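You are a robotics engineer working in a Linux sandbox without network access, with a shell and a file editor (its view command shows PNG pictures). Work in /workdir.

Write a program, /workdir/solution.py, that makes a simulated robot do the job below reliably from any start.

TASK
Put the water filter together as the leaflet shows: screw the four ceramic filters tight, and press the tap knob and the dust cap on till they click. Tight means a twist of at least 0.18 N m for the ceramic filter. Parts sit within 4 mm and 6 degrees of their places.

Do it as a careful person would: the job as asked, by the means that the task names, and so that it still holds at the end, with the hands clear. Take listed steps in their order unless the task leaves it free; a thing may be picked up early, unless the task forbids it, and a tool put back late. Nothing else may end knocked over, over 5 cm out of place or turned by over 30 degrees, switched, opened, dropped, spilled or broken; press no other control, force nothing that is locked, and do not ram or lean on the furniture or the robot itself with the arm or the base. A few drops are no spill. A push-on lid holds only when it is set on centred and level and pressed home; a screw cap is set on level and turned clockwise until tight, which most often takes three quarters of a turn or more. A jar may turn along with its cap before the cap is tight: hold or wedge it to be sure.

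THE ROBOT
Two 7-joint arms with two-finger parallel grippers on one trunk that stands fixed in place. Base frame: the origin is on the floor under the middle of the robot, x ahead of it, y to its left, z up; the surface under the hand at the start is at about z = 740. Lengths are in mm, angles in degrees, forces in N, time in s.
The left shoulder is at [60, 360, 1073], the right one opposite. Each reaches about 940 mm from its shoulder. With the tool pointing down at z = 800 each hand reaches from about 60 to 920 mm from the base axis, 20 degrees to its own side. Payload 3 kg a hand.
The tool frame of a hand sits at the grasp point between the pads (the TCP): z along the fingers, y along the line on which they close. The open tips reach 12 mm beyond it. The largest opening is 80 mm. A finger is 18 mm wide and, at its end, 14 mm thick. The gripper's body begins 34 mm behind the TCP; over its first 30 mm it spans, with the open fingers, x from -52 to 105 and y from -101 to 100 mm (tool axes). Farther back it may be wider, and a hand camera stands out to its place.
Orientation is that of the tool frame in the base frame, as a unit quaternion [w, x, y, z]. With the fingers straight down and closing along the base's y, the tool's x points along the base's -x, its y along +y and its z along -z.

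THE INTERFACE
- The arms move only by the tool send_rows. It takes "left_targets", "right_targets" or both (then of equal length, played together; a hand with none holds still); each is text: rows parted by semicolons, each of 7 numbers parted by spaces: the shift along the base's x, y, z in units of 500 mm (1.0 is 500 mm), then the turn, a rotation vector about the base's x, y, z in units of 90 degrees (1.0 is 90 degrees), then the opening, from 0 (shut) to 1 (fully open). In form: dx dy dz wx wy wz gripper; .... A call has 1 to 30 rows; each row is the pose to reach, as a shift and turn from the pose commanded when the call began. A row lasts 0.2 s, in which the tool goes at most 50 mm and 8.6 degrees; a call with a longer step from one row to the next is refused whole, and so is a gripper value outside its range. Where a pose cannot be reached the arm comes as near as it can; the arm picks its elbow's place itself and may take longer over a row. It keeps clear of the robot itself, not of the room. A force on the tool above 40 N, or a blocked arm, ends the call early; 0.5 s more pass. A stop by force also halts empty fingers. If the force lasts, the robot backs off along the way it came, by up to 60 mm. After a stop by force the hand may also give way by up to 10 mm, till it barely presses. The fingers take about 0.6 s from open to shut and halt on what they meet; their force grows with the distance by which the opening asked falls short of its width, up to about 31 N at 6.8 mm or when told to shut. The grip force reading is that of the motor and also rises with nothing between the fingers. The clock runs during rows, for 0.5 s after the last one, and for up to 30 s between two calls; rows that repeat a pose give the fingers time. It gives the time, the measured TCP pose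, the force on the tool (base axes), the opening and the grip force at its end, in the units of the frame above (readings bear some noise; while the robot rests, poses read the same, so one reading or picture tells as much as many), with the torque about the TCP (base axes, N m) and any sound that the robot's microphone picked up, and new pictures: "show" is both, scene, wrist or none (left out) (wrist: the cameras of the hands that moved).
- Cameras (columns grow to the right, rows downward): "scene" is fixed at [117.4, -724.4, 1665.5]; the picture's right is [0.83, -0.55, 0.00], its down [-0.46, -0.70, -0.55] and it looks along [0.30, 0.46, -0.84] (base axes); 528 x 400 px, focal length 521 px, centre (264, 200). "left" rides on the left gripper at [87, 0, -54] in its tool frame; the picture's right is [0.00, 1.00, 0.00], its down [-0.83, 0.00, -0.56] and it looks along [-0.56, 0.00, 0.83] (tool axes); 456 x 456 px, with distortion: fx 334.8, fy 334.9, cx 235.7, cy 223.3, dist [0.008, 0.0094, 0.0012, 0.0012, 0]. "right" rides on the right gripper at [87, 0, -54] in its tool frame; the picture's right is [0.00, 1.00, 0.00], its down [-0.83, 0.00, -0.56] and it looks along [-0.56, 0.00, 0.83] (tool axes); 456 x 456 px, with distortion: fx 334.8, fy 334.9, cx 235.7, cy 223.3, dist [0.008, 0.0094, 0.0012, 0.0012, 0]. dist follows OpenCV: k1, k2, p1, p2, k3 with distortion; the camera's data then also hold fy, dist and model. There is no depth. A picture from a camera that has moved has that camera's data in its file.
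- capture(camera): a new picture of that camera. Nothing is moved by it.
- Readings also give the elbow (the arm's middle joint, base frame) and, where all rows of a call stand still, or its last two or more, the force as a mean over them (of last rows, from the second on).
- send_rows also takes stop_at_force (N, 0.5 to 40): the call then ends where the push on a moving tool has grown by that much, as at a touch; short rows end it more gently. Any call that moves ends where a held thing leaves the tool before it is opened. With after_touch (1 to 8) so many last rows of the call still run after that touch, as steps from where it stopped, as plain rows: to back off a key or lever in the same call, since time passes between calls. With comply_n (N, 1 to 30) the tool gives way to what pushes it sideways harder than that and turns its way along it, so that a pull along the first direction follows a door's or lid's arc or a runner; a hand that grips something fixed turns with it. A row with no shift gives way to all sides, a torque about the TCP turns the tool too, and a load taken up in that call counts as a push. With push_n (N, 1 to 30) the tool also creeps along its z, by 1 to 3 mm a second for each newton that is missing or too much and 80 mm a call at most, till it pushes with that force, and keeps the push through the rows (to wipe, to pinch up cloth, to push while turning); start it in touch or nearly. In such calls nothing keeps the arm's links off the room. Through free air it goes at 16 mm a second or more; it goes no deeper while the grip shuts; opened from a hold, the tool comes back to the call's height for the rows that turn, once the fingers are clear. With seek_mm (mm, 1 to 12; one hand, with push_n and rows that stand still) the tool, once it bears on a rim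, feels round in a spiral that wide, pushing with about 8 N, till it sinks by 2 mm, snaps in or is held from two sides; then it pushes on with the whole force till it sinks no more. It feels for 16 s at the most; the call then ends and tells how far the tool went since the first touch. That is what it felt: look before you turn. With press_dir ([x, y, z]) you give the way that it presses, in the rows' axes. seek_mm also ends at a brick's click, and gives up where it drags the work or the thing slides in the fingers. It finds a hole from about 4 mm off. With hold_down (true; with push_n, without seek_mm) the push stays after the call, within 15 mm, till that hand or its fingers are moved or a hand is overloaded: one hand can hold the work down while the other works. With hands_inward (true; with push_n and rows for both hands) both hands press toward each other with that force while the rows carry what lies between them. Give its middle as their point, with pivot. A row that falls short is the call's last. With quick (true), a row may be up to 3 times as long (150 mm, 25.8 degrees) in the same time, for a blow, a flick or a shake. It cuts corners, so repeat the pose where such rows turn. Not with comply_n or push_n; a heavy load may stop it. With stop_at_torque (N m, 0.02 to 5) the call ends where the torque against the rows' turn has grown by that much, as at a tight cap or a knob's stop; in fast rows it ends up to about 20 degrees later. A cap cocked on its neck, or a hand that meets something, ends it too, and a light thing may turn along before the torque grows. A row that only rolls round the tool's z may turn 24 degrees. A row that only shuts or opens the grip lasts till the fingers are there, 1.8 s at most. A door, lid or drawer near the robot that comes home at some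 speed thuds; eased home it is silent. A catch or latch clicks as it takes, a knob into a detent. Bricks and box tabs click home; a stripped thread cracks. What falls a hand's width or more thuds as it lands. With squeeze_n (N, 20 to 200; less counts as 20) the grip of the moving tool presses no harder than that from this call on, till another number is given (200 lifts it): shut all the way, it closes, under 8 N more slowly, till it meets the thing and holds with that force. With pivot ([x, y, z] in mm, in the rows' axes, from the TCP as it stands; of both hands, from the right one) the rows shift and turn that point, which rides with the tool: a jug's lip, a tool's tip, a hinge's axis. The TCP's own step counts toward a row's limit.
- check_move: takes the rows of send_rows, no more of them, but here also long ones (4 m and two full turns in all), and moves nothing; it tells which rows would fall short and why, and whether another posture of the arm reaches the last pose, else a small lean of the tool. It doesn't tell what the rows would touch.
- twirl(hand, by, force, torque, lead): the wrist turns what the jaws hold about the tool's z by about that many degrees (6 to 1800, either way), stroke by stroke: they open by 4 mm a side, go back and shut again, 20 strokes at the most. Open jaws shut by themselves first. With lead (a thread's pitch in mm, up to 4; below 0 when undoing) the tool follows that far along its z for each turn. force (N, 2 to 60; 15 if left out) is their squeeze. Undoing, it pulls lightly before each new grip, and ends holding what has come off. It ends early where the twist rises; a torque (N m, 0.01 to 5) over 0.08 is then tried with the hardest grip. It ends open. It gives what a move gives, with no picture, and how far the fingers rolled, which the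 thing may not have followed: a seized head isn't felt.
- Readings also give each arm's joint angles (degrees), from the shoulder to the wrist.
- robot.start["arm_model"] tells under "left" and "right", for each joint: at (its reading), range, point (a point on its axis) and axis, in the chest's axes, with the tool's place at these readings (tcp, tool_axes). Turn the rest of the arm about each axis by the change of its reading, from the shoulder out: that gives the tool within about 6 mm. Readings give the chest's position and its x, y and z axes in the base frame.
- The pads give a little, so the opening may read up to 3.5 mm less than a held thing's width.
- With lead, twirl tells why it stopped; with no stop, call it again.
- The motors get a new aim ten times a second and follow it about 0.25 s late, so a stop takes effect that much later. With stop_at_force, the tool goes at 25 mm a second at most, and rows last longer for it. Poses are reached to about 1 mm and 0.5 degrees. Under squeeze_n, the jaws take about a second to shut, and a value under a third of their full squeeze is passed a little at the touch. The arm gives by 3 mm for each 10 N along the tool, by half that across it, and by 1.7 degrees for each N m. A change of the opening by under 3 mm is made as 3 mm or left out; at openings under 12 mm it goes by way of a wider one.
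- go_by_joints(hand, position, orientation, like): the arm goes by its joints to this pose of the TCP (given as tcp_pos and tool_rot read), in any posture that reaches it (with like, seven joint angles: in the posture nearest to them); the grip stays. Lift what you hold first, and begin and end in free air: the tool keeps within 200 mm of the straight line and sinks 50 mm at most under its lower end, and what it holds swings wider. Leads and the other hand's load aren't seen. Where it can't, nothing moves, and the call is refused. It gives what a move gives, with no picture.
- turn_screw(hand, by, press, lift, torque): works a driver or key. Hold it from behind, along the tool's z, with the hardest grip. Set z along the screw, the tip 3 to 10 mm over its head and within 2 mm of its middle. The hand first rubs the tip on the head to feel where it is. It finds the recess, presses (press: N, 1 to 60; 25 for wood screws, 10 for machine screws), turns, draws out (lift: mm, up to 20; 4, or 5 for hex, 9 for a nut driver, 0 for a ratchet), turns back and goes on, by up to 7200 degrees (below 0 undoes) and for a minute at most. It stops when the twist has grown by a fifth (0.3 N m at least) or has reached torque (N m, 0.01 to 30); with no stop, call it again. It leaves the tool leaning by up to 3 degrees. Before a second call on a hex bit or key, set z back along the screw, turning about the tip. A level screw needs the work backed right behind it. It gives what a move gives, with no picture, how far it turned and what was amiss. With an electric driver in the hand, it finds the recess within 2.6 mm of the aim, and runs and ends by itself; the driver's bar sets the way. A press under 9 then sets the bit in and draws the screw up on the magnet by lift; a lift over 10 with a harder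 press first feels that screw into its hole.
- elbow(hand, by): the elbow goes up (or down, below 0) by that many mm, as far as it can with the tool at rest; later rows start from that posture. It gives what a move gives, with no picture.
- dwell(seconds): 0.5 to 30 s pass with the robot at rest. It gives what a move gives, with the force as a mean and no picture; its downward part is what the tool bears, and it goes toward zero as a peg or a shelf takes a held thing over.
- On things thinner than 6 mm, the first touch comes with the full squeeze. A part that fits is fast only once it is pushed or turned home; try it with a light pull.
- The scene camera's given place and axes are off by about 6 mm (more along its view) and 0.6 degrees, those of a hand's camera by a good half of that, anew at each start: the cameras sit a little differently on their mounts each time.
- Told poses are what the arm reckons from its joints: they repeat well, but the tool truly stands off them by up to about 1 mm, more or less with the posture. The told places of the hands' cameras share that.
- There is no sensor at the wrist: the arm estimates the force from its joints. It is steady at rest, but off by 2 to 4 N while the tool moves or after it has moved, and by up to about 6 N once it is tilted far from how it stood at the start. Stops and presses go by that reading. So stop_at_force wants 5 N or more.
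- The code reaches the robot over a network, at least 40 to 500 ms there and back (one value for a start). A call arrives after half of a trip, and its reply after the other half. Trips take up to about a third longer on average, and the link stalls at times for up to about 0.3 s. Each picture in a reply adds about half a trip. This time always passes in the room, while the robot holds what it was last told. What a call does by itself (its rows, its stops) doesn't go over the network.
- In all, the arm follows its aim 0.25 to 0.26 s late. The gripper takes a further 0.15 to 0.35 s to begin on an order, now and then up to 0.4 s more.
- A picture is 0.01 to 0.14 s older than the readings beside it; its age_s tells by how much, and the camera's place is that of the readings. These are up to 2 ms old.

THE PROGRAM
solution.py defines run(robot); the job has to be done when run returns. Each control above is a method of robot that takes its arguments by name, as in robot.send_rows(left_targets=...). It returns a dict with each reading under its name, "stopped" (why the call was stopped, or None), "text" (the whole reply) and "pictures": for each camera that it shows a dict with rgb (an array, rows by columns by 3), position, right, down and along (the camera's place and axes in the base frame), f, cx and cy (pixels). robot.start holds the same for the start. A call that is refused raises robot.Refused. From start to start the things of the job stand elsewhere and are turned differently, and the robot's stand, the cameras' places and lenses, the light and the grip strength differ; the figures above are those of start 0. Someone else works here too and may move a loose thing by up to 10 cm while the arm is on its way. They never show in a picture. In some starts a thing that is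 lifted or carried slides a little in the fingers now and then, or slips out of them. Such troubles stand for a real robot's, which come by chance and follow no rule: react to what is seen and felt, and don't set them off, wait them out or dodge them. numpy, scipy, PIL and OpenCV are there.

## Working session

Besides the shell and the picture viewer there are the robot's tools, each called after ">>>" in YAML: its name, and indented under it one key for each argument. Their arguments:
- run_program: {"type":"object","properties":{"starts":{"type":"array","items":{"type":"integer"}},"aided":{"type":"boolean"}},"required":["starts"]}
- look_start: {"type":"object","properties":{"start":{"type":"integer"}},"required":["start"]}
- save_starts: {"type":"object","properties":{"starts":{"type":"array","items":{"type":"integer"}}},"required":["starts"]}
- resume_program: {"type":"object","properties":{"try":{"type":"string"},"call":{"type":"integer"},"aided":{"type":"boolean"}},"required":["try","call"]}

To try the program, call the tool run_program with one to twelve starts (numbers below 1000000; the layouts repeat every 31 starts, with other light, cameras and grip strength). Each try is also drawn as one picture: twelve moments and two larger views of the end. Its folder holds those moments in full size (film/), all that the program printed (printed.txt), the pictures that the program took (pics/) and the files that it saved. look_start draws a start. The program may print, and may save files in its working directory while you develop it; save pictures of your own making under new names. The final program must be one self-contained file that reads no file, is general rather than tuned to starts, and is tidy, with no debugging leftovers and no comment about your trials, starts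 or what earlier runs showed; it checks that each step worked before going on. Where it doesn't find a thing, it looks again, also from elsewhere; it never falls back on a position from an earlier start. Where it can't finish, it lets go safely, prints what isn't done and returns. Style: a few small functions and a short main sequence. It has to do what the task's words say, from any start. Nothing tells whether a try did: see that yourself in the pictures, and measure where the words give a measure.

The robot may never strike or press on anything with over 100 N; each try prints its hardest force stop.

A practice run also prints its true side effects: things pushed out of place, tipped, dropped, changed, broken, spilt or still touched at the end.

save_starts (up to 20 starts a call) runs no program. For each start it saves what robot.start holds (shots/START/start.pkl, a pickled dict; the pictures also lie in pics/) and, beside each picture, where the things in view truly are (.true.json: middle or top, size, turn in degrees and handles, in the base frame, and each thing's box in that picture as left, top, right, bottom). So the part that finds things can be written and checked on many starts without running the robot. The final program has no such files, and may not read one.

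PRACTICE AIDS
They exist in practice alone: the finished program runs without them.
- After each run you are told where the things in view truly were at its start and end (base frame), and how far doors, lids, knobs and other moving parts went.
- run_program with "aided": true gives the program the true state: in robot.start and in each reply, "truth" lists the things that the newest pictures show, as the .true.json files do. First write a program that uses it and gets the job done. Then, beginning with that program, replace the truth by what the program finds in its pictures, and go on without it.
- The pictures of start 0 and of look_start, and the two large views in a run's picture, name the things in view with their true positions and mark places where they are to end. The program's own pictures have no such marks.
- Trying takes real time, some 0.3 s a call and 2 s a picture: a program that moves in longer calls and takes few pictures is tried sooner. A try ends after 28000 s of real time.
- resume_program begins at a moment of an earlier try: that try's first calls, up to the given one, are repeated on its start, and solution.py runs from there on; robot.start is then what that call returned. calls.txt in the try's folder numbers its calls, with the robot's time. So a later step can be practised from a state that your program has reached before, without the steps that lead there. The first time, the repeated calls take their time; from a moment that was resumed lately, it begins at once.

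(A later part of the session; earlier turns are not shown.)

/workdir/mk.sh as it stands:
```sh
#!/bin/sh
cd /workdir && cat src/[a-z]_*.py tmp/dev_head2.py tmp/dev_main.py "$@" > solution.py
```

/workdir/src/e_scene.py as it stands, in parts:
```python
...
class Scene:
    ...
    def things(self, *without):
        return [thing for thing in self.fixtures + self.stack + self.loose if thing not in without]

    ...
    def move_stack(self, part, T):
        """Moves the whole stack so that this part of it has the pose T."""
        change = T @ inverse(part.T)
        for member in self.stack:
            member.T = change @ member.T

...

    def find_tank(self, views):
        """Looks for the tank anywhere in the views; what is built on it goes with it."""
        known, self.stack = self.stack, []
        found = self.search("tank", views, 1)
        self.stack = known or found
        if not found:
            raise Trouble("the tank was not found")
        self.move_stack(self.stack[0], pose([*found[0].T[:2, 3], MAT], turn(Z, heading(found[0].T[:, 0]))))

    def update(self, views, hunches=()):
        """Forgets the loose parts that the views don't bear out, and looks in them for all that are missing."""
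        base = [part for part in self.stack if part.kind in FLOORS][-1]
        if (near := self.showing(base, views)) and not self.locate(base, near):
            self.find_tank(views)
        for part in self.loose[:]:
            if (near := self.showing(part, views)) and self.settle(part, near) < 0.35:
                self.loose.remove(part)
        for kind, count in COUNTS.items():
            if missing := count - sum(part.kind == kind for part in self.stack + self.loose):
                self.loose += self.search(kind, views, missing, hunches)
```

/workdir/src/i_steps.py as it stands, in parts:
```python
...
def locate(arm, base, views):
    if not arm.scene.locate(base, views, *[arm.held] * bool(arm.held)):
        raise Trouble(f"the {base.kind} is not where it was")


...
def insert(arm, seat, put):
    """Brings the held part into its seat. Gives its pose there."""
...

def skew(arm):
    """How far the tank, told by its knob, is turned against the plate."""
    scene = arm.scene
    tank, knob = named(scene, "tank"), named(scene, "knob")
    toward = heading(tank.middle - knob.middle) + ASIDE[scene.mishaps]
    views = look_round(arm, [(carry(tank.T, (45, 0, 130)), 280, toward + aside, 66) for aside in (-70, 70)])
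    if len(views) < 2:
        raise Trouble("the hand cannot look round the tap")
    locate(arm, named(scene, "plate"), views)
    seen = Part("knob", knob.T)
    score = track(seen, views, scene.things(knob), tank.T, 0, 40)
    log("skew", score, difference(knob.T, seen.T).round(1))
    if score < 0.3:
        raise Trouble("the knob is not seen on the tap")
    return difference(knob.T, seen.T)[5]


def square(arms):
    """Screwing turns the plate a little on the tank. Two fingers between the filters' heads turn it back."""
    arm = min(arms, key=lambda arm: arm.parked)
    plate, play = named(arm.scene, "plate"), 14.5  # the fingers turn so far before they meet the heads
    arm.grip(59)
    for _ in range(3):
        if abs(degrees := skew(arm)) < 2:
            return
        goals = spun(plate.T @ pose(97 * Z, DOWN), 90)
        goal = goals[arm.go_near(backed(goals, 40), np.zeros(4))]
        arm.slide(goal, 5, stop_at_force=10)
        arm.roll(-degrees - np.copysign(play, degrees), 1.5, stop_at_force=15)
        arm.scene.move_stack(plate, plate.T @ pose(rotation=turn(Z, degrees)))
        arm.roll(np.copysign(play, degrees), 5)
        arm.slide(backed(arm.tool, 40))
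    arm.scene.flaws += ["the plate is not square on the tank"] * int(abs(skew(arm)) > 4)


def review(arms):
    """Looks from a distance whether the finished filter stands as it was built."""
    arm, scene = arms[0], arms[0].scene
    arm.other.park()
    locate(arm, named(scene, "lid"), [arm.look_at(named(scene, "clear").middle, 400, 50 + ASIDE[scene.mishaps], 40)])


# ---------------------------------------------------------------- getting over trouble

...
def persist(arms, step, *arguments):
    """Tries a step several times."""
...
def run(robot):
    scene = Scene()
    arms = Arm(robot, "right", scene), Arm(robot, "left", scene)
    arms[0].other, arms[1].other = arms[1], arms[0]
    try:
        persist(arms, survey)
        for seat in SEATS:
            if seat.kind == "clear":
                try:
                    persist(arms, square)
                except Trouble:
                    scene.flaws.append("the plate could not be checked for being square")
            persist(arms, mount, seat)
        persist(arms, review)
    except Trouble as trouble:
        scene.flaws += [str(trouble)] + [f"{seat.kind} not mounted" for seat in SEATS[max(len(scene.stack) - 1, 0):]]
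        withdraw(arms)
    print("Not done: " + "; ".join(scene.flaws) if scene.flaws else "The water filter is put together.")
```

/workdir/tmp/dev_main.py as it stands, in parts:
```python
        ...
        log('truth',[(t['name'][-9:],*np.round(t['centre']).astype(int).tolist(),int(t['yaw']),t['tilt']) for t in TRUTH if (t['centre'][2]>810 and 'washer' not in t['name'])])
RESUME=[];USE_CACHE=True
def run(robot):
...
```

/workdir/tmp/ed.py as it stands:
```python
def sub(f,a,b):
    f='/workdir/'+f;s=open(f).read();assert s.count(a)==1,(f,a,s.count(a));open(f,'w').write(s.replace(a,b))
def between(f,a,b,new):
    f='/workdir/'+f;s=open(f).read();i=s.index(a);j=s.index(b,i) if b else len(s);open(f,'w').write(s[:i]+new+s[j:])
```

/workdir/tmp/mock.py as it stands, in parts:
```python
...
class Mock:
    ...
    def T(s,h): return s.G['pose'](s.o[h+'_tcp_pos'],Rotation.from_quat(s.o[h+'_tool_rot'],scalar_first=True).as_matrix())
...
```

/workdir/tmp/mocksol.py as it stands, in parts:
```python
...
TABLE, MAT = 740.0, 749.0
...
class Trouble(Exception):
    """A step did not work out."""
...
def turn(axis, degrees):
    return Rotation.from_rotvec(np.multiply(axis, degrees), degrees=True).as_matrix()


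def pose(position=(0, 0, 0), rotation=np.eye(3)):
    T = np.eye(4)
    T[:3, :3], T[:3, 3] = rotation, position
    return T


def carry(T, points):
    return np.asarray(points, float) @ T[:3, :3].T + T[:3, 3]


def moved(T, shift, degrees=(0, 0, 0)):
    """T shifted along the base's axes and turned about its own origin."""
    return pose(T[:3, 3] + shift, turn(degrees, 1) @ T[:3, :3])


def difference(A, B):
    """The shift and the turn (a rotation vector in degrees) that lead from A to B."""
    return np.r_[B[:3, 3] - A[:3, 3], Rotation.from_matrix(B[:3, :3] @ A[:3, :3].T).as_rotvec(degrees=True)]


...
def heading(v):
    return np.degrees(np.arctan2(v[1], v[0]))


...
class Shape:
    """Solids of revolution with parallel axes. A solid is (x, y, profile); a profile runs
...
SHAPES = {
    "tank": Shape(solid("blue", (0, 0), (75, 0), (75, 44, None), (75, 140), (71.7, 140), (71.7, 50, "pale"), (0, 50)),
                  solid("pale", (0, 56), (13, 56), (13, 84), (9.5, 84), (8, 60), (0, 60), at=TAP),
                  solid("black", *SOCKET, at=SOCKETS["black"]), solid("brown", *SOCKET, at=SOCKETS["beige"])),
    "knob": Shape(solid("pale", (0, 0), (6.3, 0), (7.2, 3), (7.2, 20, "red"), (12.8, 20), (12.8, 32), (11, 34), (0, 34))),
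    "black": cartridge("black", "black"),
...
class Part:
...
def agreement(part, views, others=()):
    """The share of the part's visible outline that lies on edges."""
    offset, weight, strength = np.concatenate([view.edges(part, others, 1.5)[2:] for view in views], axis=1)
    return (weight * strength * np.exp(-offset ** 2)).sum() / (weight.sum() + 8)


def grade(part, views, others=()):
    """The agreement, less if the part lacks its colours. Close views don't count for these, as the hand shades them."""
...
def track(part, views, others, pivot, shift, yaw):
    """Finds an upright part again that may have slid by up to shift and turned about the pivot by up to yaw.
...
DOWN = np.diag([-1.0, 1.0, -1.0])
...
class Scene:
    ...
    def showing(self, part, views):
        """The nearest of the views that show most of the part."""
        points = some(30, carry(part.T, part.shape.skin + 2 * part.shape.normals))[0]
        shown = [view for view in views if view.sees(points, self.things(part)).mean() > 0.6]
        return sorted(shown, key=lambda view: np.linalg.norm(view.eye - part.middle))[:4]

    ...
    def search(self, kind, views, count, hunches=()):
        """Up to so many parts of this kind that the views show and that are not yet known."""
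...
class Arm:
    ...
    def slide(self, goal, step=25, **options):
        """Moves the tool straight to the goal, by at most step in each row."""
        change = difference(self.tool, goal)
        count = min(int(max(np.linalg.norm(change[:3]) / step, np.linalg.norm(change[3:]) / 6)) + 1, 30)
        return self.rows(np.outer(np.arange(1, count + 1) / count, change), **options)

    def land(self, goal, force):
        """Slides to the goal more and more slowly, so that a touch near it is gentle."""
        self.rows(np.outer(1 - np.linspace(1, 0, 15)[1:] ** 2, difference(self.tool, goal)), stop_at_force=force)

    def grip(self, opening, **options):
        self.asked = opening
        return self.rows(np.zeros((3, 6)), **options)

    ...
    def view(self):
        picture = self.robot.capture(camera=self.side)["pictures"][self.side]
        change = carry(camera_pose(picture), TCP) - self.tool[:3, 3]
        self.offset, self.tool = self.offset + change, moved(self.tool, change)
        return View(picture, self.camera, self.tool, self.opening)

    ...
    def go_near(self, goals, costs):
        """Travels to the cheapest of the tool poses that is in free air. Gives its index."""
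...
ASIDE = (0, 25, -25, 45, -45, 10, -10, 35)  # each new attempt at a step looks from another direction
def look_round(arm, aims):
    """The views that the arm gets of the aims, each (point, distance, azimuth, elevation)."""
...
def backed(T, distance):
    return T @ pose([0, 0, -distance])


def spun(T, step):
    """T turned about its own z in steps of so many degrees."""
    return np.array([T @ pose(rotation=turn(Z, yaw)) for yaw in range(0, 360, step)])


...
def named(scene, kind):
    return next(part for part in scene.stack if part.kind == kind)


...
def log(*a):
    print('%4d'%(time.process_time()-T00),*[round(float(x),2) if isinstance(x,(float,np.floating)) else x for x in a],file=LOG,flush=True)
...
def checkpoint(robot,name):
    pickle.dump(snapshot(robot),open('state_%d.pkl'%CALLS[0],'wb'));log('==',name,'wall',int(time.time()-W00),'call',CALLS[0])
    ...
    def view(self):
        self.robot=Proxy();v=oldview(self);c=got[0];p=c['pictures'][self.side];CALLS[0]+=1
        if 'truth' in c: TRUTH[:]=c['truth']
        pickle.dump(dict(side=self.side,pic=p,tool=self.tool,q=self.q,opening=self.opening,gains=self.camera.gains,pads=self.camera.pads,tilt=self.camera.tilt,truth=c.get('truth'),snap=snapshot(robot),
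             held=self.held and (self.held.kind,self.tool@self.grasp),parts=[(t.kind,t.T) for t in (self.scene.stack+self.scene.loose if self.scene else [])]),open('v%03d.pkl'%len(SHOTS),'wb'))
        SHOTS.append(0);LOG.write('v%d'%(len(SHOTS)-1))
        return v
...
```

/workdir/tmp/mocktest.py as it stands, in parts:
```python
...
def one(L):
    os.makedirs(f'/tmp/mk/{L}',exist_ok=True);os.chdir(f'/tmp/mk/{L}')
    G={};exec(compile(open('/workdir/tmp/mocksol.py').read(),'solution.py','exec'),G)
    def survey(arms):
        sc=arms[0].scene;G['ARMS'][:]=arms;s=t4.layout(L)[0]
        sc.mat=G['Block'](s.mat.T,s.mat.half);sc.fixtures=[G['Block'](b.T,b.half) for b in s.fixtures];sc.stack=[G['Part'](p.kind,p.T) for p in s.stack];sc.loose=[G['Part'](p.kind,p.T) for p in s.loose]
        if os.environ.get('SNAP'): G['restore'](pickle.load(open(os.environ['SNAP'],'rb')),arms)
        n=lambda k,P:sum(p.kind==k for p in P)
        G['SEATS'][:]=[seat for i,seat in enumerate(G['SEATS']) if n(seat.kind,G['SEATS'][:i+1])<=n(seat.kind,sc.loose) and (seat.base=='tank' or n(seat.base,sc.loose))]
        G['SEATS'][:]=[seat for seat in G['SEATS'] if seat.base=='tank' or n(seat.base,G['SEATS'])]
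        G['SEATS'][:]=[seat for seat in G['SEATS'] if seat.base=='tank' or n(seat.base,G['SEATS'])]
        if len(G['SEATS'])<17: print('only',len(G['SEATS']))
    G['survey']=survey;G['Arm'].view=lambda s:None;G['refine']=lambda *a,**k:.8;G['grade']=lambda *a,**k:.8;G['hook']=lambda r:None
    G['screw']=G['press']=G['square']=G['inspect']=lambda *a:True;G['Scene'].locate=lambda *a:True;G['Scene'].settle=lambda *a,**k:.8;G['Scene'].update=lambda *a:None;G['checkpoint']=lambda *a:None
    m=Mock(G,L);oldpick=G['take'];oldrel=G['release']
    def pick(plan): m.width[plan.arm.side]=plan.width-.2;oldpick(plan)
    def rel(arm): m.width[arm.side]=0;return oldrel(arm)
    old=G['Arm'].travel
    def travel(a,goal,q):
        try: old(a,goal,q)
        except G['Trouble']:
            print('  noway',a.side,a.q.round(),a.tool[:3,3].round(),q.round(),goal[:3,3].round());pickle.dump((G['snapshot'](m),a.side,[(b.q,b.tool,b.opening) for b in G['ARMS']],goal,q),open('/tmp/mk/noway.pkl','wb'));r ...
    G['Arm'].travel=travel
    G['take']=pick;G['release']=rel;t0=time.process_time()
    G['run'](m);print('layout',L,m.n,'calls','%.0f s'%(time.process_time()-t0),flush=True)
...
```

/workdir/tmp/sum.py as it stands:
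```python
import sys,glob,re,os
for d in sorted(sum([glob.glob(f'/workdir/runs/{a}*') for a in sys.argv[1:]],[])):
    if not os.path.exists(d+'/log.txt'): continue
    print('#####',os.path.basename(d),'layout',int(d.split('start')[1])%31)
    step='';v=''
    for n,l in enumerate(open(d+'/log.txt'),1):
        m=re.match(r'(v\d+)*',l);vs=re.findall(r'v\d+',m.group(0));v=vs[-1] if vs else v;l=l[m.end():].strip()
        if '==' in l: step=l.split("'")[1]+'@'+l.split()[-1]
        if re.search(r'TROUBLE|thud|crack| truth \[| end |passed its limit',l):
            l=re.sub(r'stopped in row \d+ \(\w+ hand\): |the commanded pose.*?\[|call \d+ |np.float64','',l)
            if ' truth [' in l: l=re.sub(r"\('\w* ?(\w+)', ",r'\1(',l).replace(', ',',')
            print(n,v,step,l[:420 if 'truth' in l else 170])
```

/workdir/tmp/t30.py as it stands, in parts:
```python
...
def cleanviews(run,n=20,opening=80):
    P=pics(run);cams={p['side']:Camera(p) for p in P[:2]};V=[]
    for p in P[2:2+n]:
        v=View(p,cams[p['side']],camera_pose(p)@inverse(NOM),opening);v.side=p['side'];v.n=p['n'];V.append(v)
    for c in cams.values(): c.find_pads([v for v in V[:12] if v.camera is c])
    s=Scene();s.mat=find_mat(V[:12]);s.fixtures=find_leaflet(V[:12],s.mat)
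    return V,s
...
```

```bash
cd /workdir/tmp; export OMP_NUM_THREADS=1 OPENBLAS_NUM_THREADS=1; cat > t31.py <<'E'
from t30 import *
BODY,FIT=Shape(SHAPES['tank'].solids[0]),Shape(*SHAPES['tank'].solids[1:])
for run in sys.argv[1:]:
    V,s=cleanviews(run,12);t=s.search('tank',V,1)[0];near=s.showing(t,V);h=heading(t.T[:,0])
    u=Part('tank',t.T@pose(rotation=turn(Z,57)));sc=track(u,near,(),u.T,3,90)
    print(run,round(h),'track',round(heading(u.T[:,0])),round(sc,2),len(near),[(round(float(grade(Part('t',T,FIT),near,[Part('t',T,BODY)])),2),round(float(agreement(Part('t',T,FIT),near,[Part('t',T,BODY)])),2)) for T in spun(t.T,180)],flush=True)
E
R=$(cd ../runs; ls -d 022* 028* 029* 030* 025_start40); (python t31.py $(echo $R | tr ' ' '\n' | head -11) > o1.txt 2>&1 & python t31.py $(echo $R | tr ' ' '\n' | tail -n +12) > o2.txt 2>&1; wait); cat o1.txt o2.txt
```

```text
022_start62 87 track 146 0.43 4 [(0.63, 0.63), (0.06, 0.55)]
022_start64 -180 track -123 0.45 4 [(0.73, 0.73), (0.13, 0.75)]
022_start66 180 track -123 0.33 4 [(0.4, 0.43), (0.13, 0.39)]
022_start67 180 track -123 0.36 4 [(0.5, 0.53), (0.17, 0.48)]
022_start68 180 track -121 0.42 3 [(0.63, 0.63), (0.11, 0.59)]
022_start69 -180 track -123 0.42 3 [(0.65, 0.69), (0.12, 0.7)]
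025_start40 -179 track -123 0.45 3 [(0.67, 0.76), (0.16, 0.75)]
028_start49 165 track -137 0.4 4 [(0.48, 0.48), (0.05, 0.43)]
028_start50 179 track -124 0.42 4 [(0.64, 0.64), (0.18, 0.6)]
028_start60 180 track -124 0.41 3 [(0.61, 0.61), (0.08, 0.63)]
028_start92 42 track 98 0.38 2 [(0.49, 0.57), (0.04, 0.47)]
029_start101 84 track 139 0.26 4 [(0.34, 0.36), (0.01, 0.31)]
029_start105 98 track 155 0.37 4 [(0.36, 0.36), (0.02, 0.34)]
029_start111 166 track -137 0.43 4 [(0.65, 0.65), (0.08, 0.55)]
029_start114 -180 track -121 0.34 3 [(0.38, 0.43), (0.05, 0.41)]
029_start93 87 track 145 0.33 4 [(0.45, 0.49), (0.04, 0.44)]
030_start100 180 track -123 0.36 4 [(0.49, 0.57), (0.12, 0.57)]
030_start102 -179 track -123 0.46 3 [(0.76, 0.76), (0.1, 0.76)]
030_start103 180 track -123 0.37 4 [(0.53, 0.53), (0.07, 0.55)]
030_start94 -180 track -123 0.46 3 [(0.73, 0.73), (0.13, 0.71)]
030_start95 -180 track -123 0.38 4 [(0.57, 0.6), (0.1, 0.63)]
030_start96 0 track 59 0.31 3 [(0.12, 0.53), (0.47, 0.53)]
```

```bash
cd /workdir; export OMP_NUM_THREADS=1 OPENBLAS_NUM_THREADS=1; python - <<'E'
import sys;sys.path.insert(0,'tmp')
from ed import *
between('src/e_scene.py','    def find_tank(self','    def update(self','''    def find_tank(self, views):
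        """Looks for the tank anywhere in the views; what is built on it goes with it. The tap and the
        colours of the sockets tell which way it faces; if they don't, it has not turned."""
        known, self.stack = self.stack, []
        found = self.search("tank", views, 1)
        near, self.stack = found and self.showing(found[0], views), known or found
        if not near:
            raise Trouble("the tank was not found")
        body, *fittings = SHAPES["tank"].solids
        yaws = heading(self.stack[0].T[:, 0]), heading(found[0].T[:, 0]), heading(-found[0].T[:, 0])
        poses = [pose([*found[0].T[:2, 3], MAT], turn(Z, yaw)) for yaw in yaws]
        grades = [grade(Part("tank", T, Shape(*fittings)), near, [Part("tank", T, Shape(body))]) for T in poses]
        log("tank", np.round(yaws), np.round(grades, 2))
        self.move_stack(self.stack[0], poses[np.argmax(np.add(grades, (0.1, 0, 0)))])

''')
between('src/i_steps.py','def skew(arm):','def square(arms):','''def mismatch(arm, aims, upper, lower, shift, yaw):
    """Locates the stack by one of its upper parts. Gives how far a lower one is shifted and turned against that."""
    scene, views = arm.scene, look_round(arm, aims)
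    if len(views) < len(aims):
        raise Trouble("the hand cannot look round the stack")
    locate(arm, named(scene, upper), views)
    part = named(scene, lower)
    seen = Part(lower, part.T)
    score = track(seen, views, scene.things(part), named(scene, "tank").T, shift, yaw)
    log("mismatch", lower, score, difference(part.T, seen.T).round(1))
    if score < 0.3:
        raise Trouble(f"the {lower} is not seen in its place")
    return difference(part.T, seen.T)


def skew(arm):
    """How far the tank, told by its knob, is turned against the plate."""
    tank = named(arm.scene, "tank").T
    toward = heading(-tank[:, 0]) + ASIDE[arm.scene.mishaps]
    return mismatch(arm, [(carry(tank, (45, 0, 130)), 280, toward + aside, 66) for aside in (-70, 70)], "plate", "knob", 0, 40)[5]


def overhang(arm):
    """The level shift that would bring the cap over the middle of the tank."""
    aims = [(named(arm.scene, "plate").middle, 400, ASIDE[arm.scene.mishaps] + aside, 38) for aside in (-65, 0, 65)]
    return mismatch(arm, aims, "cup", "tank", 8, 4)[:3] * (1, 1, 0)


''')
between('src/i_steps.py','def review(arms):','# ---------------------------------------------------------------- getting over','''def centre(arms):
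    """The play of the joints adds up towards the top. The hand takes the cap back over the middle of the tank."""
    arm, cap = arms[0], named(arms[0].scene, "cap")
    arm.grip(80)
    for _ in range(3):
        if np.linalg.norm(shift := overhang(arm)) < 1.5:
            return
        arm.go_near(spun(cap.T @ pose(60 * Z, DOWN), 30), np.zeros(12))
        locate(arm, named(arm.scene, "cup"), [arm.view()])
        arm.land(pose(carry(cap.T, 17 * Z), arm.tool[:3, :3]), 10)
        arm.grip(0)
        arm.slide(moved(arm.tool, shift), 1, stop_at_force=8)
        arm.grip(80)
        arm.slide(backed(arm.tool, 45))
    arm.scene.flaws += ["the top is not over the middle of the tank"] * int(np.linalg.norm(overhang(arm)) > 3.5)


''')
sub('src/i_steps.py','persist(arms, review)','persist(arms, centre)')
sub('tmp/mocktest.py',"G['square']=","G['square']=G['centre']=")
sub('tmp/dev_main.py',"RESUME=[];","""_centre=centre
def centre(arms):
    checkpoint(arms[0].robot,('centre',0));_centre(arms)
    if TRUTH: log('final',[(t['name'][-9:],*np.round(t['centre']).astype(int).tolist(),int(t['yaw'])) for t in TRUTH if (t['centre'][2]>810 and t['name'][-4:] in('tank','late',' lid',' cup',' cap'))])
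RESUME=[];""")
sub('tmp/sum.py',"| truth \\[|","| truth \\[| final |mismatch tank|")
E
./mk.sh; cd tmp; python - <<'E'
from t30 import *
vlib.log=print
for run in ('030_start96','030_start94'):
    V,s=cleanviews(run,12);s.find_tank(V);print(heading(s.stack[0].T[:,0]))
E
cd ..; grep -n "call 90[0-9]\|call 9[12][0-9]" runs/029_start114/log.txt | cut -c1-150; ls runs/029_start114/state_9*; tail -32 runs/029_start114/calls.txt | tr '\n' ';'; cat tmp/resume.txt
```

```text
tank [   0.    0. -180.] [0.1 0.1 0.5]
-179.5532607049156
tank [-180. -180.    0.] [0.7 0.7 0.1]
-179.84296255437508
403: 344 == ('cap', 'cup', (0, 0, 27)) wall 1861 call 901
415: 347   call 921 send_rows {'stop_at_force': 26} | stopped in row 16 (right hand): the force on the tool changed by as much as was asked; the comm 
runs/029_start114/state_901.pkl
900 1911.4 s capture;901 1912.8 s send_rows;902 1913.0 s capture;903 1917.9 s go_by_joints;904 1920.5 s send_rows;905 1923.7 s go_by_joints;906 1924.0 s capture;907 1927.5 s send_rows;908 1927.8 s capture;909 1930.6 s send_rows;910 1933.3 s send_rows;911 1935.1 s send_rows;912 1935.5 s capture;913 1938.1 s go_by_joints;914 1940.5 s go_by_joints;915 1942.4 s go_by_joints;916 1942.7 s capture;917 1944.8 s send_rows;918 1945.1 s capture;919 1946.5 s send_rows;920 1947.5 s send_rows;921 1950.5 s send_rows;922 1954.7 s send_rows;923 1956.5 s send_rows;924 1959.0 s send_rows;925 1959.3 s capture;926 1960.9 s send_rows;927 1961.2 s capture;928 1962.8 s send_rows;929 1964.4 s send_rows;930 1967.1 s send_rows;931 1970.7 s go_by_joints;/workdir/runs/017_start32/state_372.pkl
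```

```bash
cd /workdir; ls; wc -l src/*.py; cat mk.sh; cat mkclean.sh; ls runs | tail -20
```

```text
__pycache__
mk.sh
mkclean.sh
pics
runs
shots
solution.py
src
start0
tmp
   67 src/a_head.py
  192 src/b_parts.py
  261 src/c_vision.py
   79 src/d_arm.py
  241 src/e_scene.py
  203 src/f_hand.py
   56 src/g_survey.py
  173 src/h_moves.py
  383 src/i_steps.py
 1655 total
#!/bin/sh
cd /workdir && cat src/[a-z]_*.py tmp/dev_head2.py tmp/dev_main.py "$@" > solution.py
#!/bin/sh
cd /workdir && cat src/[a-z]_*.py | grep -v -E '^\s*(if best: )?log\(|^\s*before = part\.T$' > solution.py && python -m py_compile solution.py && ! grep -n '[^.]\blog(' solution.py
026_start69
027_start62
027_start66
027_start67
027_start68
028_start49
028_start50
028_start60
028_start92
029_start101
029_start105
029_start111
029_start114
029_start93
030_start100
030_start102
030_start103
030_start94
030_start95
030_start96
```

```bash
cd /workdir; cat src/i_steps.py
```

```text
# ---------------------------------------------------------------- the steps

SQUEEZED = {"washer": 26.8, "plug": 21}  # the openings to ask for with the soft parts
BLIND = ("knob", "plate", "lid")  # these hide their seat from the hand that holds them
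PROUD = {"knob": 3, "cap": 5, "filter": 6}  # how far these stand out till they are pressed or screwed home
PITCH = 2
FEELERS = [np.zeros(3)] * 2 + [radius * turn(Z, yaw) @ X for radius, step in ((1.5, 60), (3, 40)) for yaw in range(0, 360, step)]


def check_grasp(arm, view):
    """Measures how the held part sits between the fingers. Most likely it has at most slid down a little."""
    part, downward = arm.held, arm.tool @ pose(rotation=turn(Y, heading(-arm.tool[2, [2, 0]])))
    squash = inverse(arm.grasp) @ np.diag([1, (arm.opening + 0.8) / arm.width if part.kind in SQUEEZED else 1, 1, 1]) @ arm.grasp
    seen = Part(part.kind, arm.tool @ arm.grasp @ squash)
    score = refine(seen, [view], arm.scene.things(), downward, seen.T, [0.3, 0.5, 2, 0.3, 0.3, 0.3], [2, 0.7, 6, 2, 10, 1], 8, 0.2)
    log("grasp", part.kind, score, difference(arm.grasp, inverse(arm.tool) @ seen.T @ inverse(squash)).round(1), "opening", arm.opening)
    if score < 0.15 or not arm.gripping:
        raise Trouble(f"the {part.kind} is not in the hand as it should be")
    part.T = seen.T @ inverse(squash)
    arm.grasp = inverse(arm.tool) @ part.T


def locate(arm, base, views):
    if not arm.scene.locate(base, views, *[arm.held] * bool(arm.held)):
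        raise Trouble(f"the {base.kind} is not where it was")


def two_views(arm):
    """A view from here and one from farther back."""
    near = arm.view()
    arm.slide(backed(arm.tool, 45))
    return [near, arm.view()]


def preview(plan, seat):
    """Locates the seat with the empty hand, from where it is going to hover."""
    arm = plan.arm
    put = put_plan(arm, plan.part, plan.grip, plan.width, seat)
    if put and put.final:
        arm.grip(80)
        arm.travel(pose(put.hover * Z) @ put.target @ plan.grip, put.q)
        locate(arm, named(arm.scene, seat.base), two_views(arm))


def take(plan):
    """Grips the part, looking at it again on the way."""
    arm, part, views = plan.arm, plan.part, []
    arm.grip(plan.opening)
    arm.travel(backed(part.T @ plan.grip, plan.look), plan.q)
    for distance in (30, 0):
        views.append(arm.view())
        before = part.T
        score = arm.scene.settle(part, views, snap=False)
        log("look", part.kind, score, grade(part, views[-1:], arm.scene.things(part)), difference(before, part.T).round(1))
        if score < (0.35 if distance else 0.25) or grade(part, views[-1:], arm.scene.things(part)) < 0.17:
            raise Trouble(f"the {part.kind} is not where it was")
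        goal = backed(part.T @ plan.grip, distance)
        arm.land(goal, 10)
        if np.linalg.norm(difference(arm.tool, goal)[:3]) > (3 if part.axis[2] > 0.6 else 8):
            raise Trouble(f"the hand did not get to the {part.kind}")
    miss = carry(inverse(arm.tool), goal[:3, 3]) * (1, 0, 1)
    if all(arm.grip(SQUEEZED.get(part.kind, 0))["stopped"] for _ in range(4)) or not arm.gripping:
        raise Trouble(f"the fingers did not get hold of the {part.kind}")
    log("gripped", arm.opening, plan.width, miss.round(1))
    arm.scene.loose.remove(part)
    arm.held, arm.grasp, arm.width = part, pose(miss) @ inverse(plan.grip), plan.width


def release(arm):
    """Opens the fingers a little and draws them back."""
    arm.held = None
    arm.ease()
    arm.grip(min(max(arm.opening, arm.width) + 9, 80))
    arm.slide(backed(arm.tool, 45), 10, stop_at_force=20)


def set_down(arm, put):
    """Sets the held part on the mat."""
    part = arm.held
    arm.travel(arm.carrying(put.target, put.hover), put.q)
    with contextlib.suppress(Trouble):
        check_grasp(arm, arm.view())
    arm.land(arm.carrying(put.target, -2), 8)
    log("down", difference(put.target, part.T).round(1))
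    release(arm)
    part.T, part.detours = put.target, part.detours + 1
    arm.scene.loose.append(part)


def lower(arm, target, deep):
    """Lowers the held part to less than deep above the target, feeling round for the way in where it meets a rim."""
    for shift in FEELERS:
        aim = pose(shift) @ target
        arm.slide(arm.carrying(aim, arm.held.T[2, 3] - aim[2, 3]))
        arm.slide(arm.carrying(aim, -1.5), 2, stop_at_force=10)
        log("down", difference(target, arm.held.T).round(1), arm.push)
        if arm.held.T[2, 3] - target[2, 3] < deep:
            return
        arm.slide(moved(arm.tool, 4 * Z))
    raise Trouble(f"the {arm.held.kind} does not go into its seat")


def press(arm, forces=(26,)):
    """Presses down, with one force after the other, till there is a click."""
    for force in forces:
        if not arm.clicked:
            arm.slide(moved(arm.tool, -15 * Z), 1, stop_at_force=force)
            arm.ease()
    return arm.clicked


def poke(arm, part):
    """Presses on the middle of the part's top with the lowest edge of the shut fingers till it clicks."""
    top = carry(part.T, part.shape.height * Z)
    edge = arm.tool[:3, :3] @ [np.clip(-90 * arm.tool[2, 0], -8, 8), 0, 12]
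    arm.grip(0)
    for height in (20, 2):
        arm.slide(pose(top + height * Z - edge, arm.tool[:3, :3]), 10, stop_at_force=10)
    press(arm, (26, 32, 38))
    arm.slide(moved(arm.tool, 20 * Z))
    return arm.clicked


def regrip(arm, position):
    """Opens the fingers, turns them back as far as the wrist allows and shuts them at that position."""
    arm.ease()
    arm.grip(max(38, arm.opening + 9))
    arm.slide(pose(position, arm.tool[:3, :3]))
    arm.roll(-np.clip(SWEEP - arm.leeway, 1, 270), 22)
    arm.grip(0)


def screw(arm, place):
    """Screws the held filter tight, stroke by stroke. The push keeps the plate and the tank from turning along."""
    proud = np.clip(arm.held.T[2, 3] - place[2, 3], 0, PROUD["filter"])
    arm.held, middle, snug = None, arm.tool[:2, 3], False
    for stroke in range(24):
        if not stroke or arm.leeway < 30 or arm.opening > 28:
            regrip(arm, [*middle, place[2, 3] + 78.5 + max(proud, 0)])
        if not 22 < arm.opening < 28:
            return False
        start, (sweep, step, twist) = heading(arm.tool[:, 0]), (28, 1.5, 0.35) if snug else (np.clip(arm.leeway, 10, SWEEP), 9, 0.26)
        arm.rows(np.zeros((4, 6)), push_n=14)
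        stopped = arm.roll(sweep, step, push_n=14, stop_at_torque=twist)["stopped"]
        proud -= PITCH * ((start - heading(arm.tool[:, 0]) + 30) % 360 - 30) / 360
        log("stroke", proud, arm.tool[:3, 3].round(1), arm.opening, arm.q.round())
        if snug and stopped and proud < 1.5:
            arm.rows(np.zeros((4, 6)), push_n=18)
            arm.roll(5, 1.5, push_n=18)
            return True
        snug = bool(stopped)
    return False


def sits(part, place):
    """Whether the part is in that place, if not yet fast."""
    off = part.middle - Part(part.kind, place).middle
    return np.hypot(*off[:2]) < 3.5 and abs(off[2]) < 4 + PROUD.get(part.kind, 0) and angle(part.axis, Z) < 6


def inspect(arm, part, place):
    """Checks by sight that the part has come to rest in its place."""
    score = refine(part, two_views(arm), arm.scene.things(part), pose(part.middle), place, [1.5, 1.5, 0.3, 0.1, 0.1, 2], [3, 3, 6, 8, 8, 3])
    log("inspect", part.kind, score, difference(place, part.T).round(1))
    return score > 0.25 and sits(part, place)


def insert(arm, seat, put):
    """Brings the held part into its seat. Gives its pose there."""
    part, base = arm.held, named(arm.scene, seat.base)
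    relative = inverse(base.T) @ put.target
    arm.travel(arm.carrying(put.target, put.hover), put.q)
    views = []
    for _ in range(2):
        views.append(arm.view())
        check_grasp(arm, views[-1])
        if part.kind not in BLIND:
            locate(arm, base, views)
        arm.slide(arm.carrying(base.T @ relative, seat.entry), 10, stop_at_force=10)
    lower(arm, base.T @ relative, (seat.entry - 6 + PROUD.get(part.kind, 0)) / 2)
    return base.T @ relative


def fasten(arm, place):
    """Makes the held part fast in its place, lets go of it and checks it."""
    scene, part = arm.scene, arm.held
    fast = part.kind in PROUD and (screw(arm, place) if part.kind == "filter" else press(arm))
    release(arm)
    if not fast and (not inspect(arm, part, place) or part.kind == "filter"):
        scene.loose.append(part)
        raise Trouble(f"the {part.kind} does not sit as it should")
    if not fast and part.kind in PROUD and not poke(arm, part):
        scene.flaws.append(f"the {part.kind} did not click")
    part.T = place
    scene.stack.append(part)
    if part.kind == "filter":
        scene.locate(named(scene, "plate"), two_views(arm))


def shove(arms, parts):
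    """Pushes one of the parts into the open."""
    for part, arm in sorted(itertools.product(parts, arms), key=lambda pair: -pair[1].sign * pair[0].middle[1]):
        starts, ends, costs = shoves(arm, part)
        costs, postures = arm.rate(ends, backed(starts, 70), costs)
        if np.isfinite(costs[best := costs.argmin()]):
            log("shove", part.kind, part.middle.round(), costs[best], arm.side, starts[best][:3, 3].round(), ends[best][:3, 3].round())
            arm.other.park()
            arm.grip(0)
            arm.travel(backed(starts[best], 70), postures[best])
            for goal in (starts[best], ends[best]):
                arm.slide(goal, 5, stop_at_force=12)
            return


def mount(arms, seat):
    """Fills the seat, by way of a spot on the mat if the part has to be stood up or gripped anew.
    If the part is hemmed in, its neighbours are set aside first, or it is pushed into the open."""
    scene = arms[0].scene
    for _ in range(5):
        parts, place = [part for part in scene.loose if part.kind == seat.kind], place_of(scene, seat)
        if not parts:
            raise Trouble(f"no {seat.kind} was found")
        plan = choose(arms, [part for part in parts if sits(part, place)] or parts, seat) or choose(arms, blockers(arms, parts, seat), None)
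        if not plan:
            shove(arms, parts)
            raise Trouble(f"the {seat.kind} could not be gripped where it was")
        arm, goal = plan.arm, seat if plan.part.kind == seat.kind else None
        arm.other.park()
        if goal and seat.kind in BLIND:
            preview(plan, seat)
        take(plan)
        arm.clicked = False
        if goal and seat.kind != "plate" and sits(arm.held, place):
            return fasten(arm, place)
        arm.slide(moved(arm.tool, 45 * Z), 10)
        check_grasp(arm, arm.view())
        put = put_plan(arm, arm.held, inverse(arm.grasp), arm.width, goal)
        if not put:
            raise Trouble(f"there is no place for the {arm.held.kind} as it is held")
        log("put", put.cost, put.final, put.target[:3, 3].round(), put.q.round())
        if put.final:
            return fasten(arm, insert(arm, seat, put))
        set_down(arm, put)
    raise Trouble(f"no grip brings the {seat.kind} to its seat")


def mismatch(arm, aims, upper, lower, shift, yaw):
    """Locates the stack by one of its upper parts. Gives how far a lower one is shifted and turned against that."""
    scene, views = arm.scene, look_round(arm, aims)
    if len(views) < len(aims):
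        raise Trouble("the hand cannot look round the stack")
    locate(arm, named(scene, upper), views)
    part = named(scene, lower)
    seen = Part(lower, part.T)
    score = track(seen, views, scene.things(part), named(scene, "tank").T, shift, yaw)
    log("mismatch", lower, score, difference(part.T, seen.T).round(1))
    if score < 0.3:
        raise Trouble(f"the {lower} is not seen in its place")
    return difference(part.T, seen.T)


def skew(arm):
    """How far the tank, told by its knob, is turned against the plate."""
    tank = named(arm.scene, "tank").T
    toward = heading(-tank[:, 0]) + ASIDE[arm.scene.mishaps]
    return mismatch(arm, [(carry(tank, (45, 0, 130)), 280, toward + aside, 66) for aside in (-70, 70)], "plate", "knob", 0, 40)[5]


def overhang(arm):
    """The level shift that would bring the cap over the middle of the tank."""
    aims = [(named(arm.scene, "plate").middle, 400, ASIDE[arm.scene.mishaps] + aside, 38) for aside in (-65, 0, 65)]
    return mismatch(arm, aims, "cup", "tank", 8, 4)[:3] * (1, 1, 0)


def square(arms):
    """Screwing turns the plate a little on the tank. Two fingers between the filters' heads turn it back."""
    arm = min(arms, key=lambda arm: arm.parked)
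    plate, play = named(arm.scene, "plate"), 14.5  # the fingers turn so far before they meet the heads
    arm.grip(59)
    for _ in range(3):
        if abs(degrees := skew(arm)) < 2:
            return
        goals = spun(plate.T @ pose(97 * Z, DOWN), 90)
        goal = goals[arm.go_near(backed(goals, 40), np.zeros(4))]
        arm.slide(goal, 5, stop_at_force=10)
        arm.roll(-degrees - np.copysign(play, degrees), 1.5, stop_at_force=15)
        arm.scene.move_stack(plate, plate.T @ pose(rotation=turn(Z, degrees)))
        arm.roll(np.copysign(play, degrees), 5)
        arm.slide(backed(arm.tool, 40))
    arm.scene.flaws += ["the plate is not square on the tank"] * int(abs(skew(arm)) > 4)


def centre(arms):
    """The play of the joints adds up towards the top. The hand takes the cap back over the middle of the tank."""
    arm, cap = arms[0], named(arms[0].scene, "cap")
    arm.grip(80)
    for _ in range(3):
        if np.linalg.norm(shift := overhang(arm)) < 1.5:
            return
        arm.go_near(spun(cap.T @ pose(60 * Z, DOWN), 30), np.zeros(12))
        locate(arm, named(arm.scene, "cup"), [arm.view()])
        arm.land(pose(carry(cap.T, 17 * Z), arm.tool[:3, :3]), 10)
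        arm.grip(0)
        arm.slide(moved(arm.tool, shift), 1, stop_at_force=8)
        arm.grip(80)
        arm.slide(backed(arm.tool, 45))
    arm.scene.flaws += ["the top is not over the middle of the tank"] * int(np.linalg.norm(overhang(arm)) > 3.5)


# ---------------------------------------------------------------- getting over trouble

def let_go(arm):
    """Sets down what the hand still holds, or else draws it back."""
    part, arm.held = arm.held, None
    arm.grip(arm.asked)
    if not (part and arm.gripping):
        return release(arm)
    arm.held = part
    arm.slide(moved(arm.tool, 45 * Z), 10, stop_at_force=20)
    put = put_plan(arm, part, inverse(arm.grasp), arm.width, None)
    if not put:
        raise Trouble(f"the {part.kind} cannot be set down")
    set_down(arm, put)


def recover(arms, seat):
    """Empties the hands and looks again: first round the place of the trouble and at the stack, then all over the table."""
    scene, hunches = arms[0].scene, [Part(seat.kind, place_of(arms[0].scene, seat))]
    for arm in [arm for arm in arms if not arm.parked]:
        spot = scene.floor(arm.tool[None, :2, 3])[0]
        let_go(arm)
        looker = max(arms, key=lambda arm: arm.sign * spot[1])
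        aims = [(spot, 330, ASIDE[scene.mishaps] + azimuth, elevation) for azimuth, elevation in ((-60, 62), (0, 82), (60, 62))]
        scene.update(look_round(looker, aims + [(scene.stack[-1].middle, 380, ASIDE[scene.mishaps], 65)]), hunches)
    if scene.mishaps > 2 or all(part.kind != seat.kind for part in scene.loose):
        scene.update(sweep(arms), hunches)


def persist(arms, step, *arguments):
    """Tries a step several times."""
    scene = arms[0].scene
    for scene.mishaps in range(len(ASIDE)):
        try:
            if scene.mishaps and arguments:
                recover(arms, *arguments)
            return step(arms, *arguments)
        except Trouble as trouble:
            print("Trouble:", trouble)
            log("TROUBLE", trouble)
    raise Trouble(f"the step '{step.__name__}' kept failing")


def withdraw(arms):
    """Lets go of everything and takes the hands away."""
    for arm in sorted(arms, key=lambda arm: arm.parked):
        try:
            if arm.held or not arm.parked:
                let_go(arm)
            arm.park()
        except Trouble as trouble:
            arm.scene.flaws.append(str(trouble))


def run(robot):
    scene = Scene()
    arms = Arm(robot, "right", scene), Arm(robot, "left", scene)
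    arms[0].other, arms[1].other = arms[1], arms[0]
    try:
        persist(arms, survey)
        for seat in SEATS:
            if seat.kind == "clear":
                try:
                    persist(arms, square)
                except Trouble:
                    scene.flaws.append("the plate could not be checked for being square")
            persist(arms, mount, seat)
        persist(arms, centre)
    except Trouble as trouble:
        scene.flaws += [str(trouble)] + [f"{seat.kind} not mounted" for seat in SEATS[max(len(scene.stack) - 1, 0):]]
        withdraw(arms)
    print("Not done: " + "; ".join(scene.flaws) if scene.flaws else "The water filter is put together.")
```

```bash
cd /workdir; rm -f tmp/resume.txt; ./mk.sh && python -m py_compile solution.py && cat tmp/dev_head2.py tmp/dev_main.py; cat tmp/sum.py; df -h . | tail -1
```

```text
import pickle,time,os,hashlib,glob
LOG=open('log.txt','w');T00=time.process_time();W00=time.time()
def log(*a):
    print('%4d'%(time.process_time()-T00),*[round(float(x),2) if isinstance(x,(float,np.floating)) else x for x in a],file=LOG,flush=True)
np.set_printoptions(suppress=True,linewidth=170)
SHOTS=[];TRUTH=[];CALLS=[0];ARMS=[]
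def snapshot(robot):
    s=ARMS[0].scene
    return dict(mat=(s.mat.T,s.mat.half),leaf=[(b.T,b.half) for b in s.fixtures],stack=[(p.kind,p.T) for p in s.stack],loose=[(p.kind,p.T) for p in s.loose],
        arms={a.side:dict(pads=a.camera.pads,tilt=a.camera.tilt,gains=a.camera.gains,asked=a.asked,held=a.held and (a.held.kind,a.held.T),grasp=a.grasp) for a in ARMS},
        start={k:v for k,v in robot.start.items() if k in('arm_model','chest position','chest axes')},calls=CALLS[0])
def restore(d,arms):
    s=arms[0].scene;s.mat=Block(*d['mat']);s.fixtures=[Block(*b) for b in d['leaf']];s.stack=[Part(*p) for p in d['stack']];s.loose=[Part(*p) for p in d['loose']]
    for a in arms:
        e=d['arms'][a.side];a.camera.pads,a.camera.tilt,a.camera.gains,a.asked,a.grasp=e['pads'],e['tilt'],e['gains'],e['asked'],e['grasp'];a.held=e['held'] and Part(*e['held'])
def checkpoint(robot,name):
    pickle.dump(snapshot(robot),open('state_%d.pkl'%CALLS[0],'wb'));log('==',name,'wall',int(time.time()-W00),'call',CALLS[0])
def hook(robot):
    capture,oldview=robot.capture,Arm.view;got=[0]
    class Proxy:
        def __getattr__(s,k): return getattr(robot,k)
        def capture(s,**a): got[0]=capture(**a);return got[0]
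    def view(self):
        self.robot=Proxy();v=oldview(self);c=got[0];p=c['pictures'][self.side];CALLS[0]+=1
        if 'truth' in c: TRUTH[:]=c['truth']
        pickle.dump(dict(side=self.side,pic=p,tool=self.tool,q=self.q,opening=self.opening,gains=self.camera.gains,pads=self.camera.pads,tilt=self.camera.tilt,truth=c.get('truth'),snap=snapshot(robot),
             held=self.held and (self.held.kind,self.tool@self.grasp),parts=[(t.kind,t.T) for t in (self.scene.stack+self.scene.loose if self.scene else [])]),open('v%03d.pkl'%len(SHOTS),'wb'))
        SHOTS.append(0);LOG.write('v%d'%(len(SHOTS)-1))
        return v
    Arm.view=view
    oldcheck=check_grasp
    def check(arm,view):
        oldcheck(arm,view)
        t=[t for t in TRUTH if np.linalg.norm(t['centre']-arm.held.middle)<15]
        if t: log('     truth-est',(t[0]['centre']-arm.held.middle).round(1),'tilt',t[0]['tilt'],round(angle(arm.held.axis,Z)))
    globals()['check_grasp']=check
    old=Arm.call
    def call(self,control,**a):
        try: r=old(self,control,**a)
        except Trouble as e:
            log('  REFUSED',control,self.q.round().tolist(),'->',np.round(a.get('like',0)).tolist(),np.round(a.get('position',0)).tolist(),e);raise
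        CALLS[0]+=1
        snd=[l for l in r['text'].split('\n') if l.startswith('heard')]
        if r['stopped'] or snd or control not in('send_rows','go_by_joints'): log('  call',CALLS[0],control,{k:v for k,v in a.items() if 'targets' not in k and k not in('position','like','orientation')},'|',(r['stopped'] or '')[:95],snd,r[self.side+'_contact_force'],self.tool[:3,3].round(1))
        self.last=r
        return r
    Arm.call=call

# dev wrappers
_survey,_mount,_run=survey,mount,run
def survey(arms):
    robot=arms[0].robot;scene=arms[0].scene;ARMS[:]=arms
    key='/workdir/tmp/cache3_'+hashlib.md5(np.round(robot.start['pictures']['right']['position']+robot.start['pictures']['left']['position'],1).tobytes()).hexdigest()[:8]+'.pkl'
    if RESUME: restore(RESUME[0],arms);SEATS[:]=SEATS[len(scene.stack)-1:]
    elif USE_CACHE and os.path.exists(key): restore(pickle.load(open(key,'rb')),arms)
    else:
        _survey(arms);pickle.dump(snapshot(robot),open(key,'wb'))
    log([(p.kind,*p.middle.round().astype(int).tolist()) for p in scene.stack+scene.loose])
    log('leaflet',[carry(b.T,box_corners((-b.half[0],b.half[0]),(-140,),(100,))).round().tolist() for b in scene.fixtures])
def mount(arms,seat):
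    checkpoint(arms[0].robot,seat[:3]);_mount(arms,seat)
    if TRUTH and seat.kind in('clear','cap'):
        two_views([a for a in arms if not a.parked][0])
        log('truth',[(t['name'][-9:],*np.round(t['centre']).astype(int).tolist(),int(t['yaw']),t['tilt']) for t in TRUTH if (t['centre'][2]>810 and 'washer' not in t['name'])])
_centre=centre
def centre(arms):
    checkpoint(arms[0].robot,('centre',0));_centre(arms)
    if TRUTH: log('final',[(t['name'][-9:],*np.round(t['centre']).astype(int).tolist(),int(t['yaw'])) for t in TRUTH if (t['centre'][2]>810 and t['name'][-4:] in('tank','late',' lid',' cup',' cap'))])
RESUME=[];USE_CACHE=True
def run(robot):
    if robot.start['time_s']>0:
        d=pickle.load(open(open('/workdir/tmp/resume.txt').read().strip(),'rb'));d=d.get('snap',d);CALLS[0]=d['calls'];RESUME.append(d)
        robot.start={**robot.start,**d['start'],'pictures':pickle.load(open('/workdir/shots/0/start.pkl','rb'))['pictures']}
    hook(robot);_run(robot);log('end',CALLS[0])
import sys,glob,re,os
for d in sorted(sum([glob.glob(f'/workdir/runs/{a}*') for a in sys.argv[1:]],[])):
    if not os.path.exists(d+'/log.txt'): continue
    print('#####',os.path.basename(d),'layout',int(d.split('start')[1])%31)
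    step='';v=''
    for n,l in enumerate(open(d+'/log.txt'),1):
        m=re.match(r'(v\d+)*',l);vs=re.findall(r'v\d+',m.group(0));v=vs[-1] if vs else v;l=l[m.end():].strip()
        if '==' in l: step=l.split("'")[1]+'@'+l.split()[-1]
        if re.search(r'TROUBLE|thud|crack| truth \[| final |mismatch tank| end |passed its limit',l):
            l=re.sub(r'stopped in row \d+ \(\w+ hand\): |the commanded pose.*?\[|call \d+ |np.float64','',l)
            if ' truth [' in l: l=re.sub(r"\('\w* ?(\w+)', ",r'\1(',l).replace(', ',',')
            print(n,v,step,l[:420 if 'truth' in l else 170])
/dev/vda        252G  6.9G   75G   9% /
```

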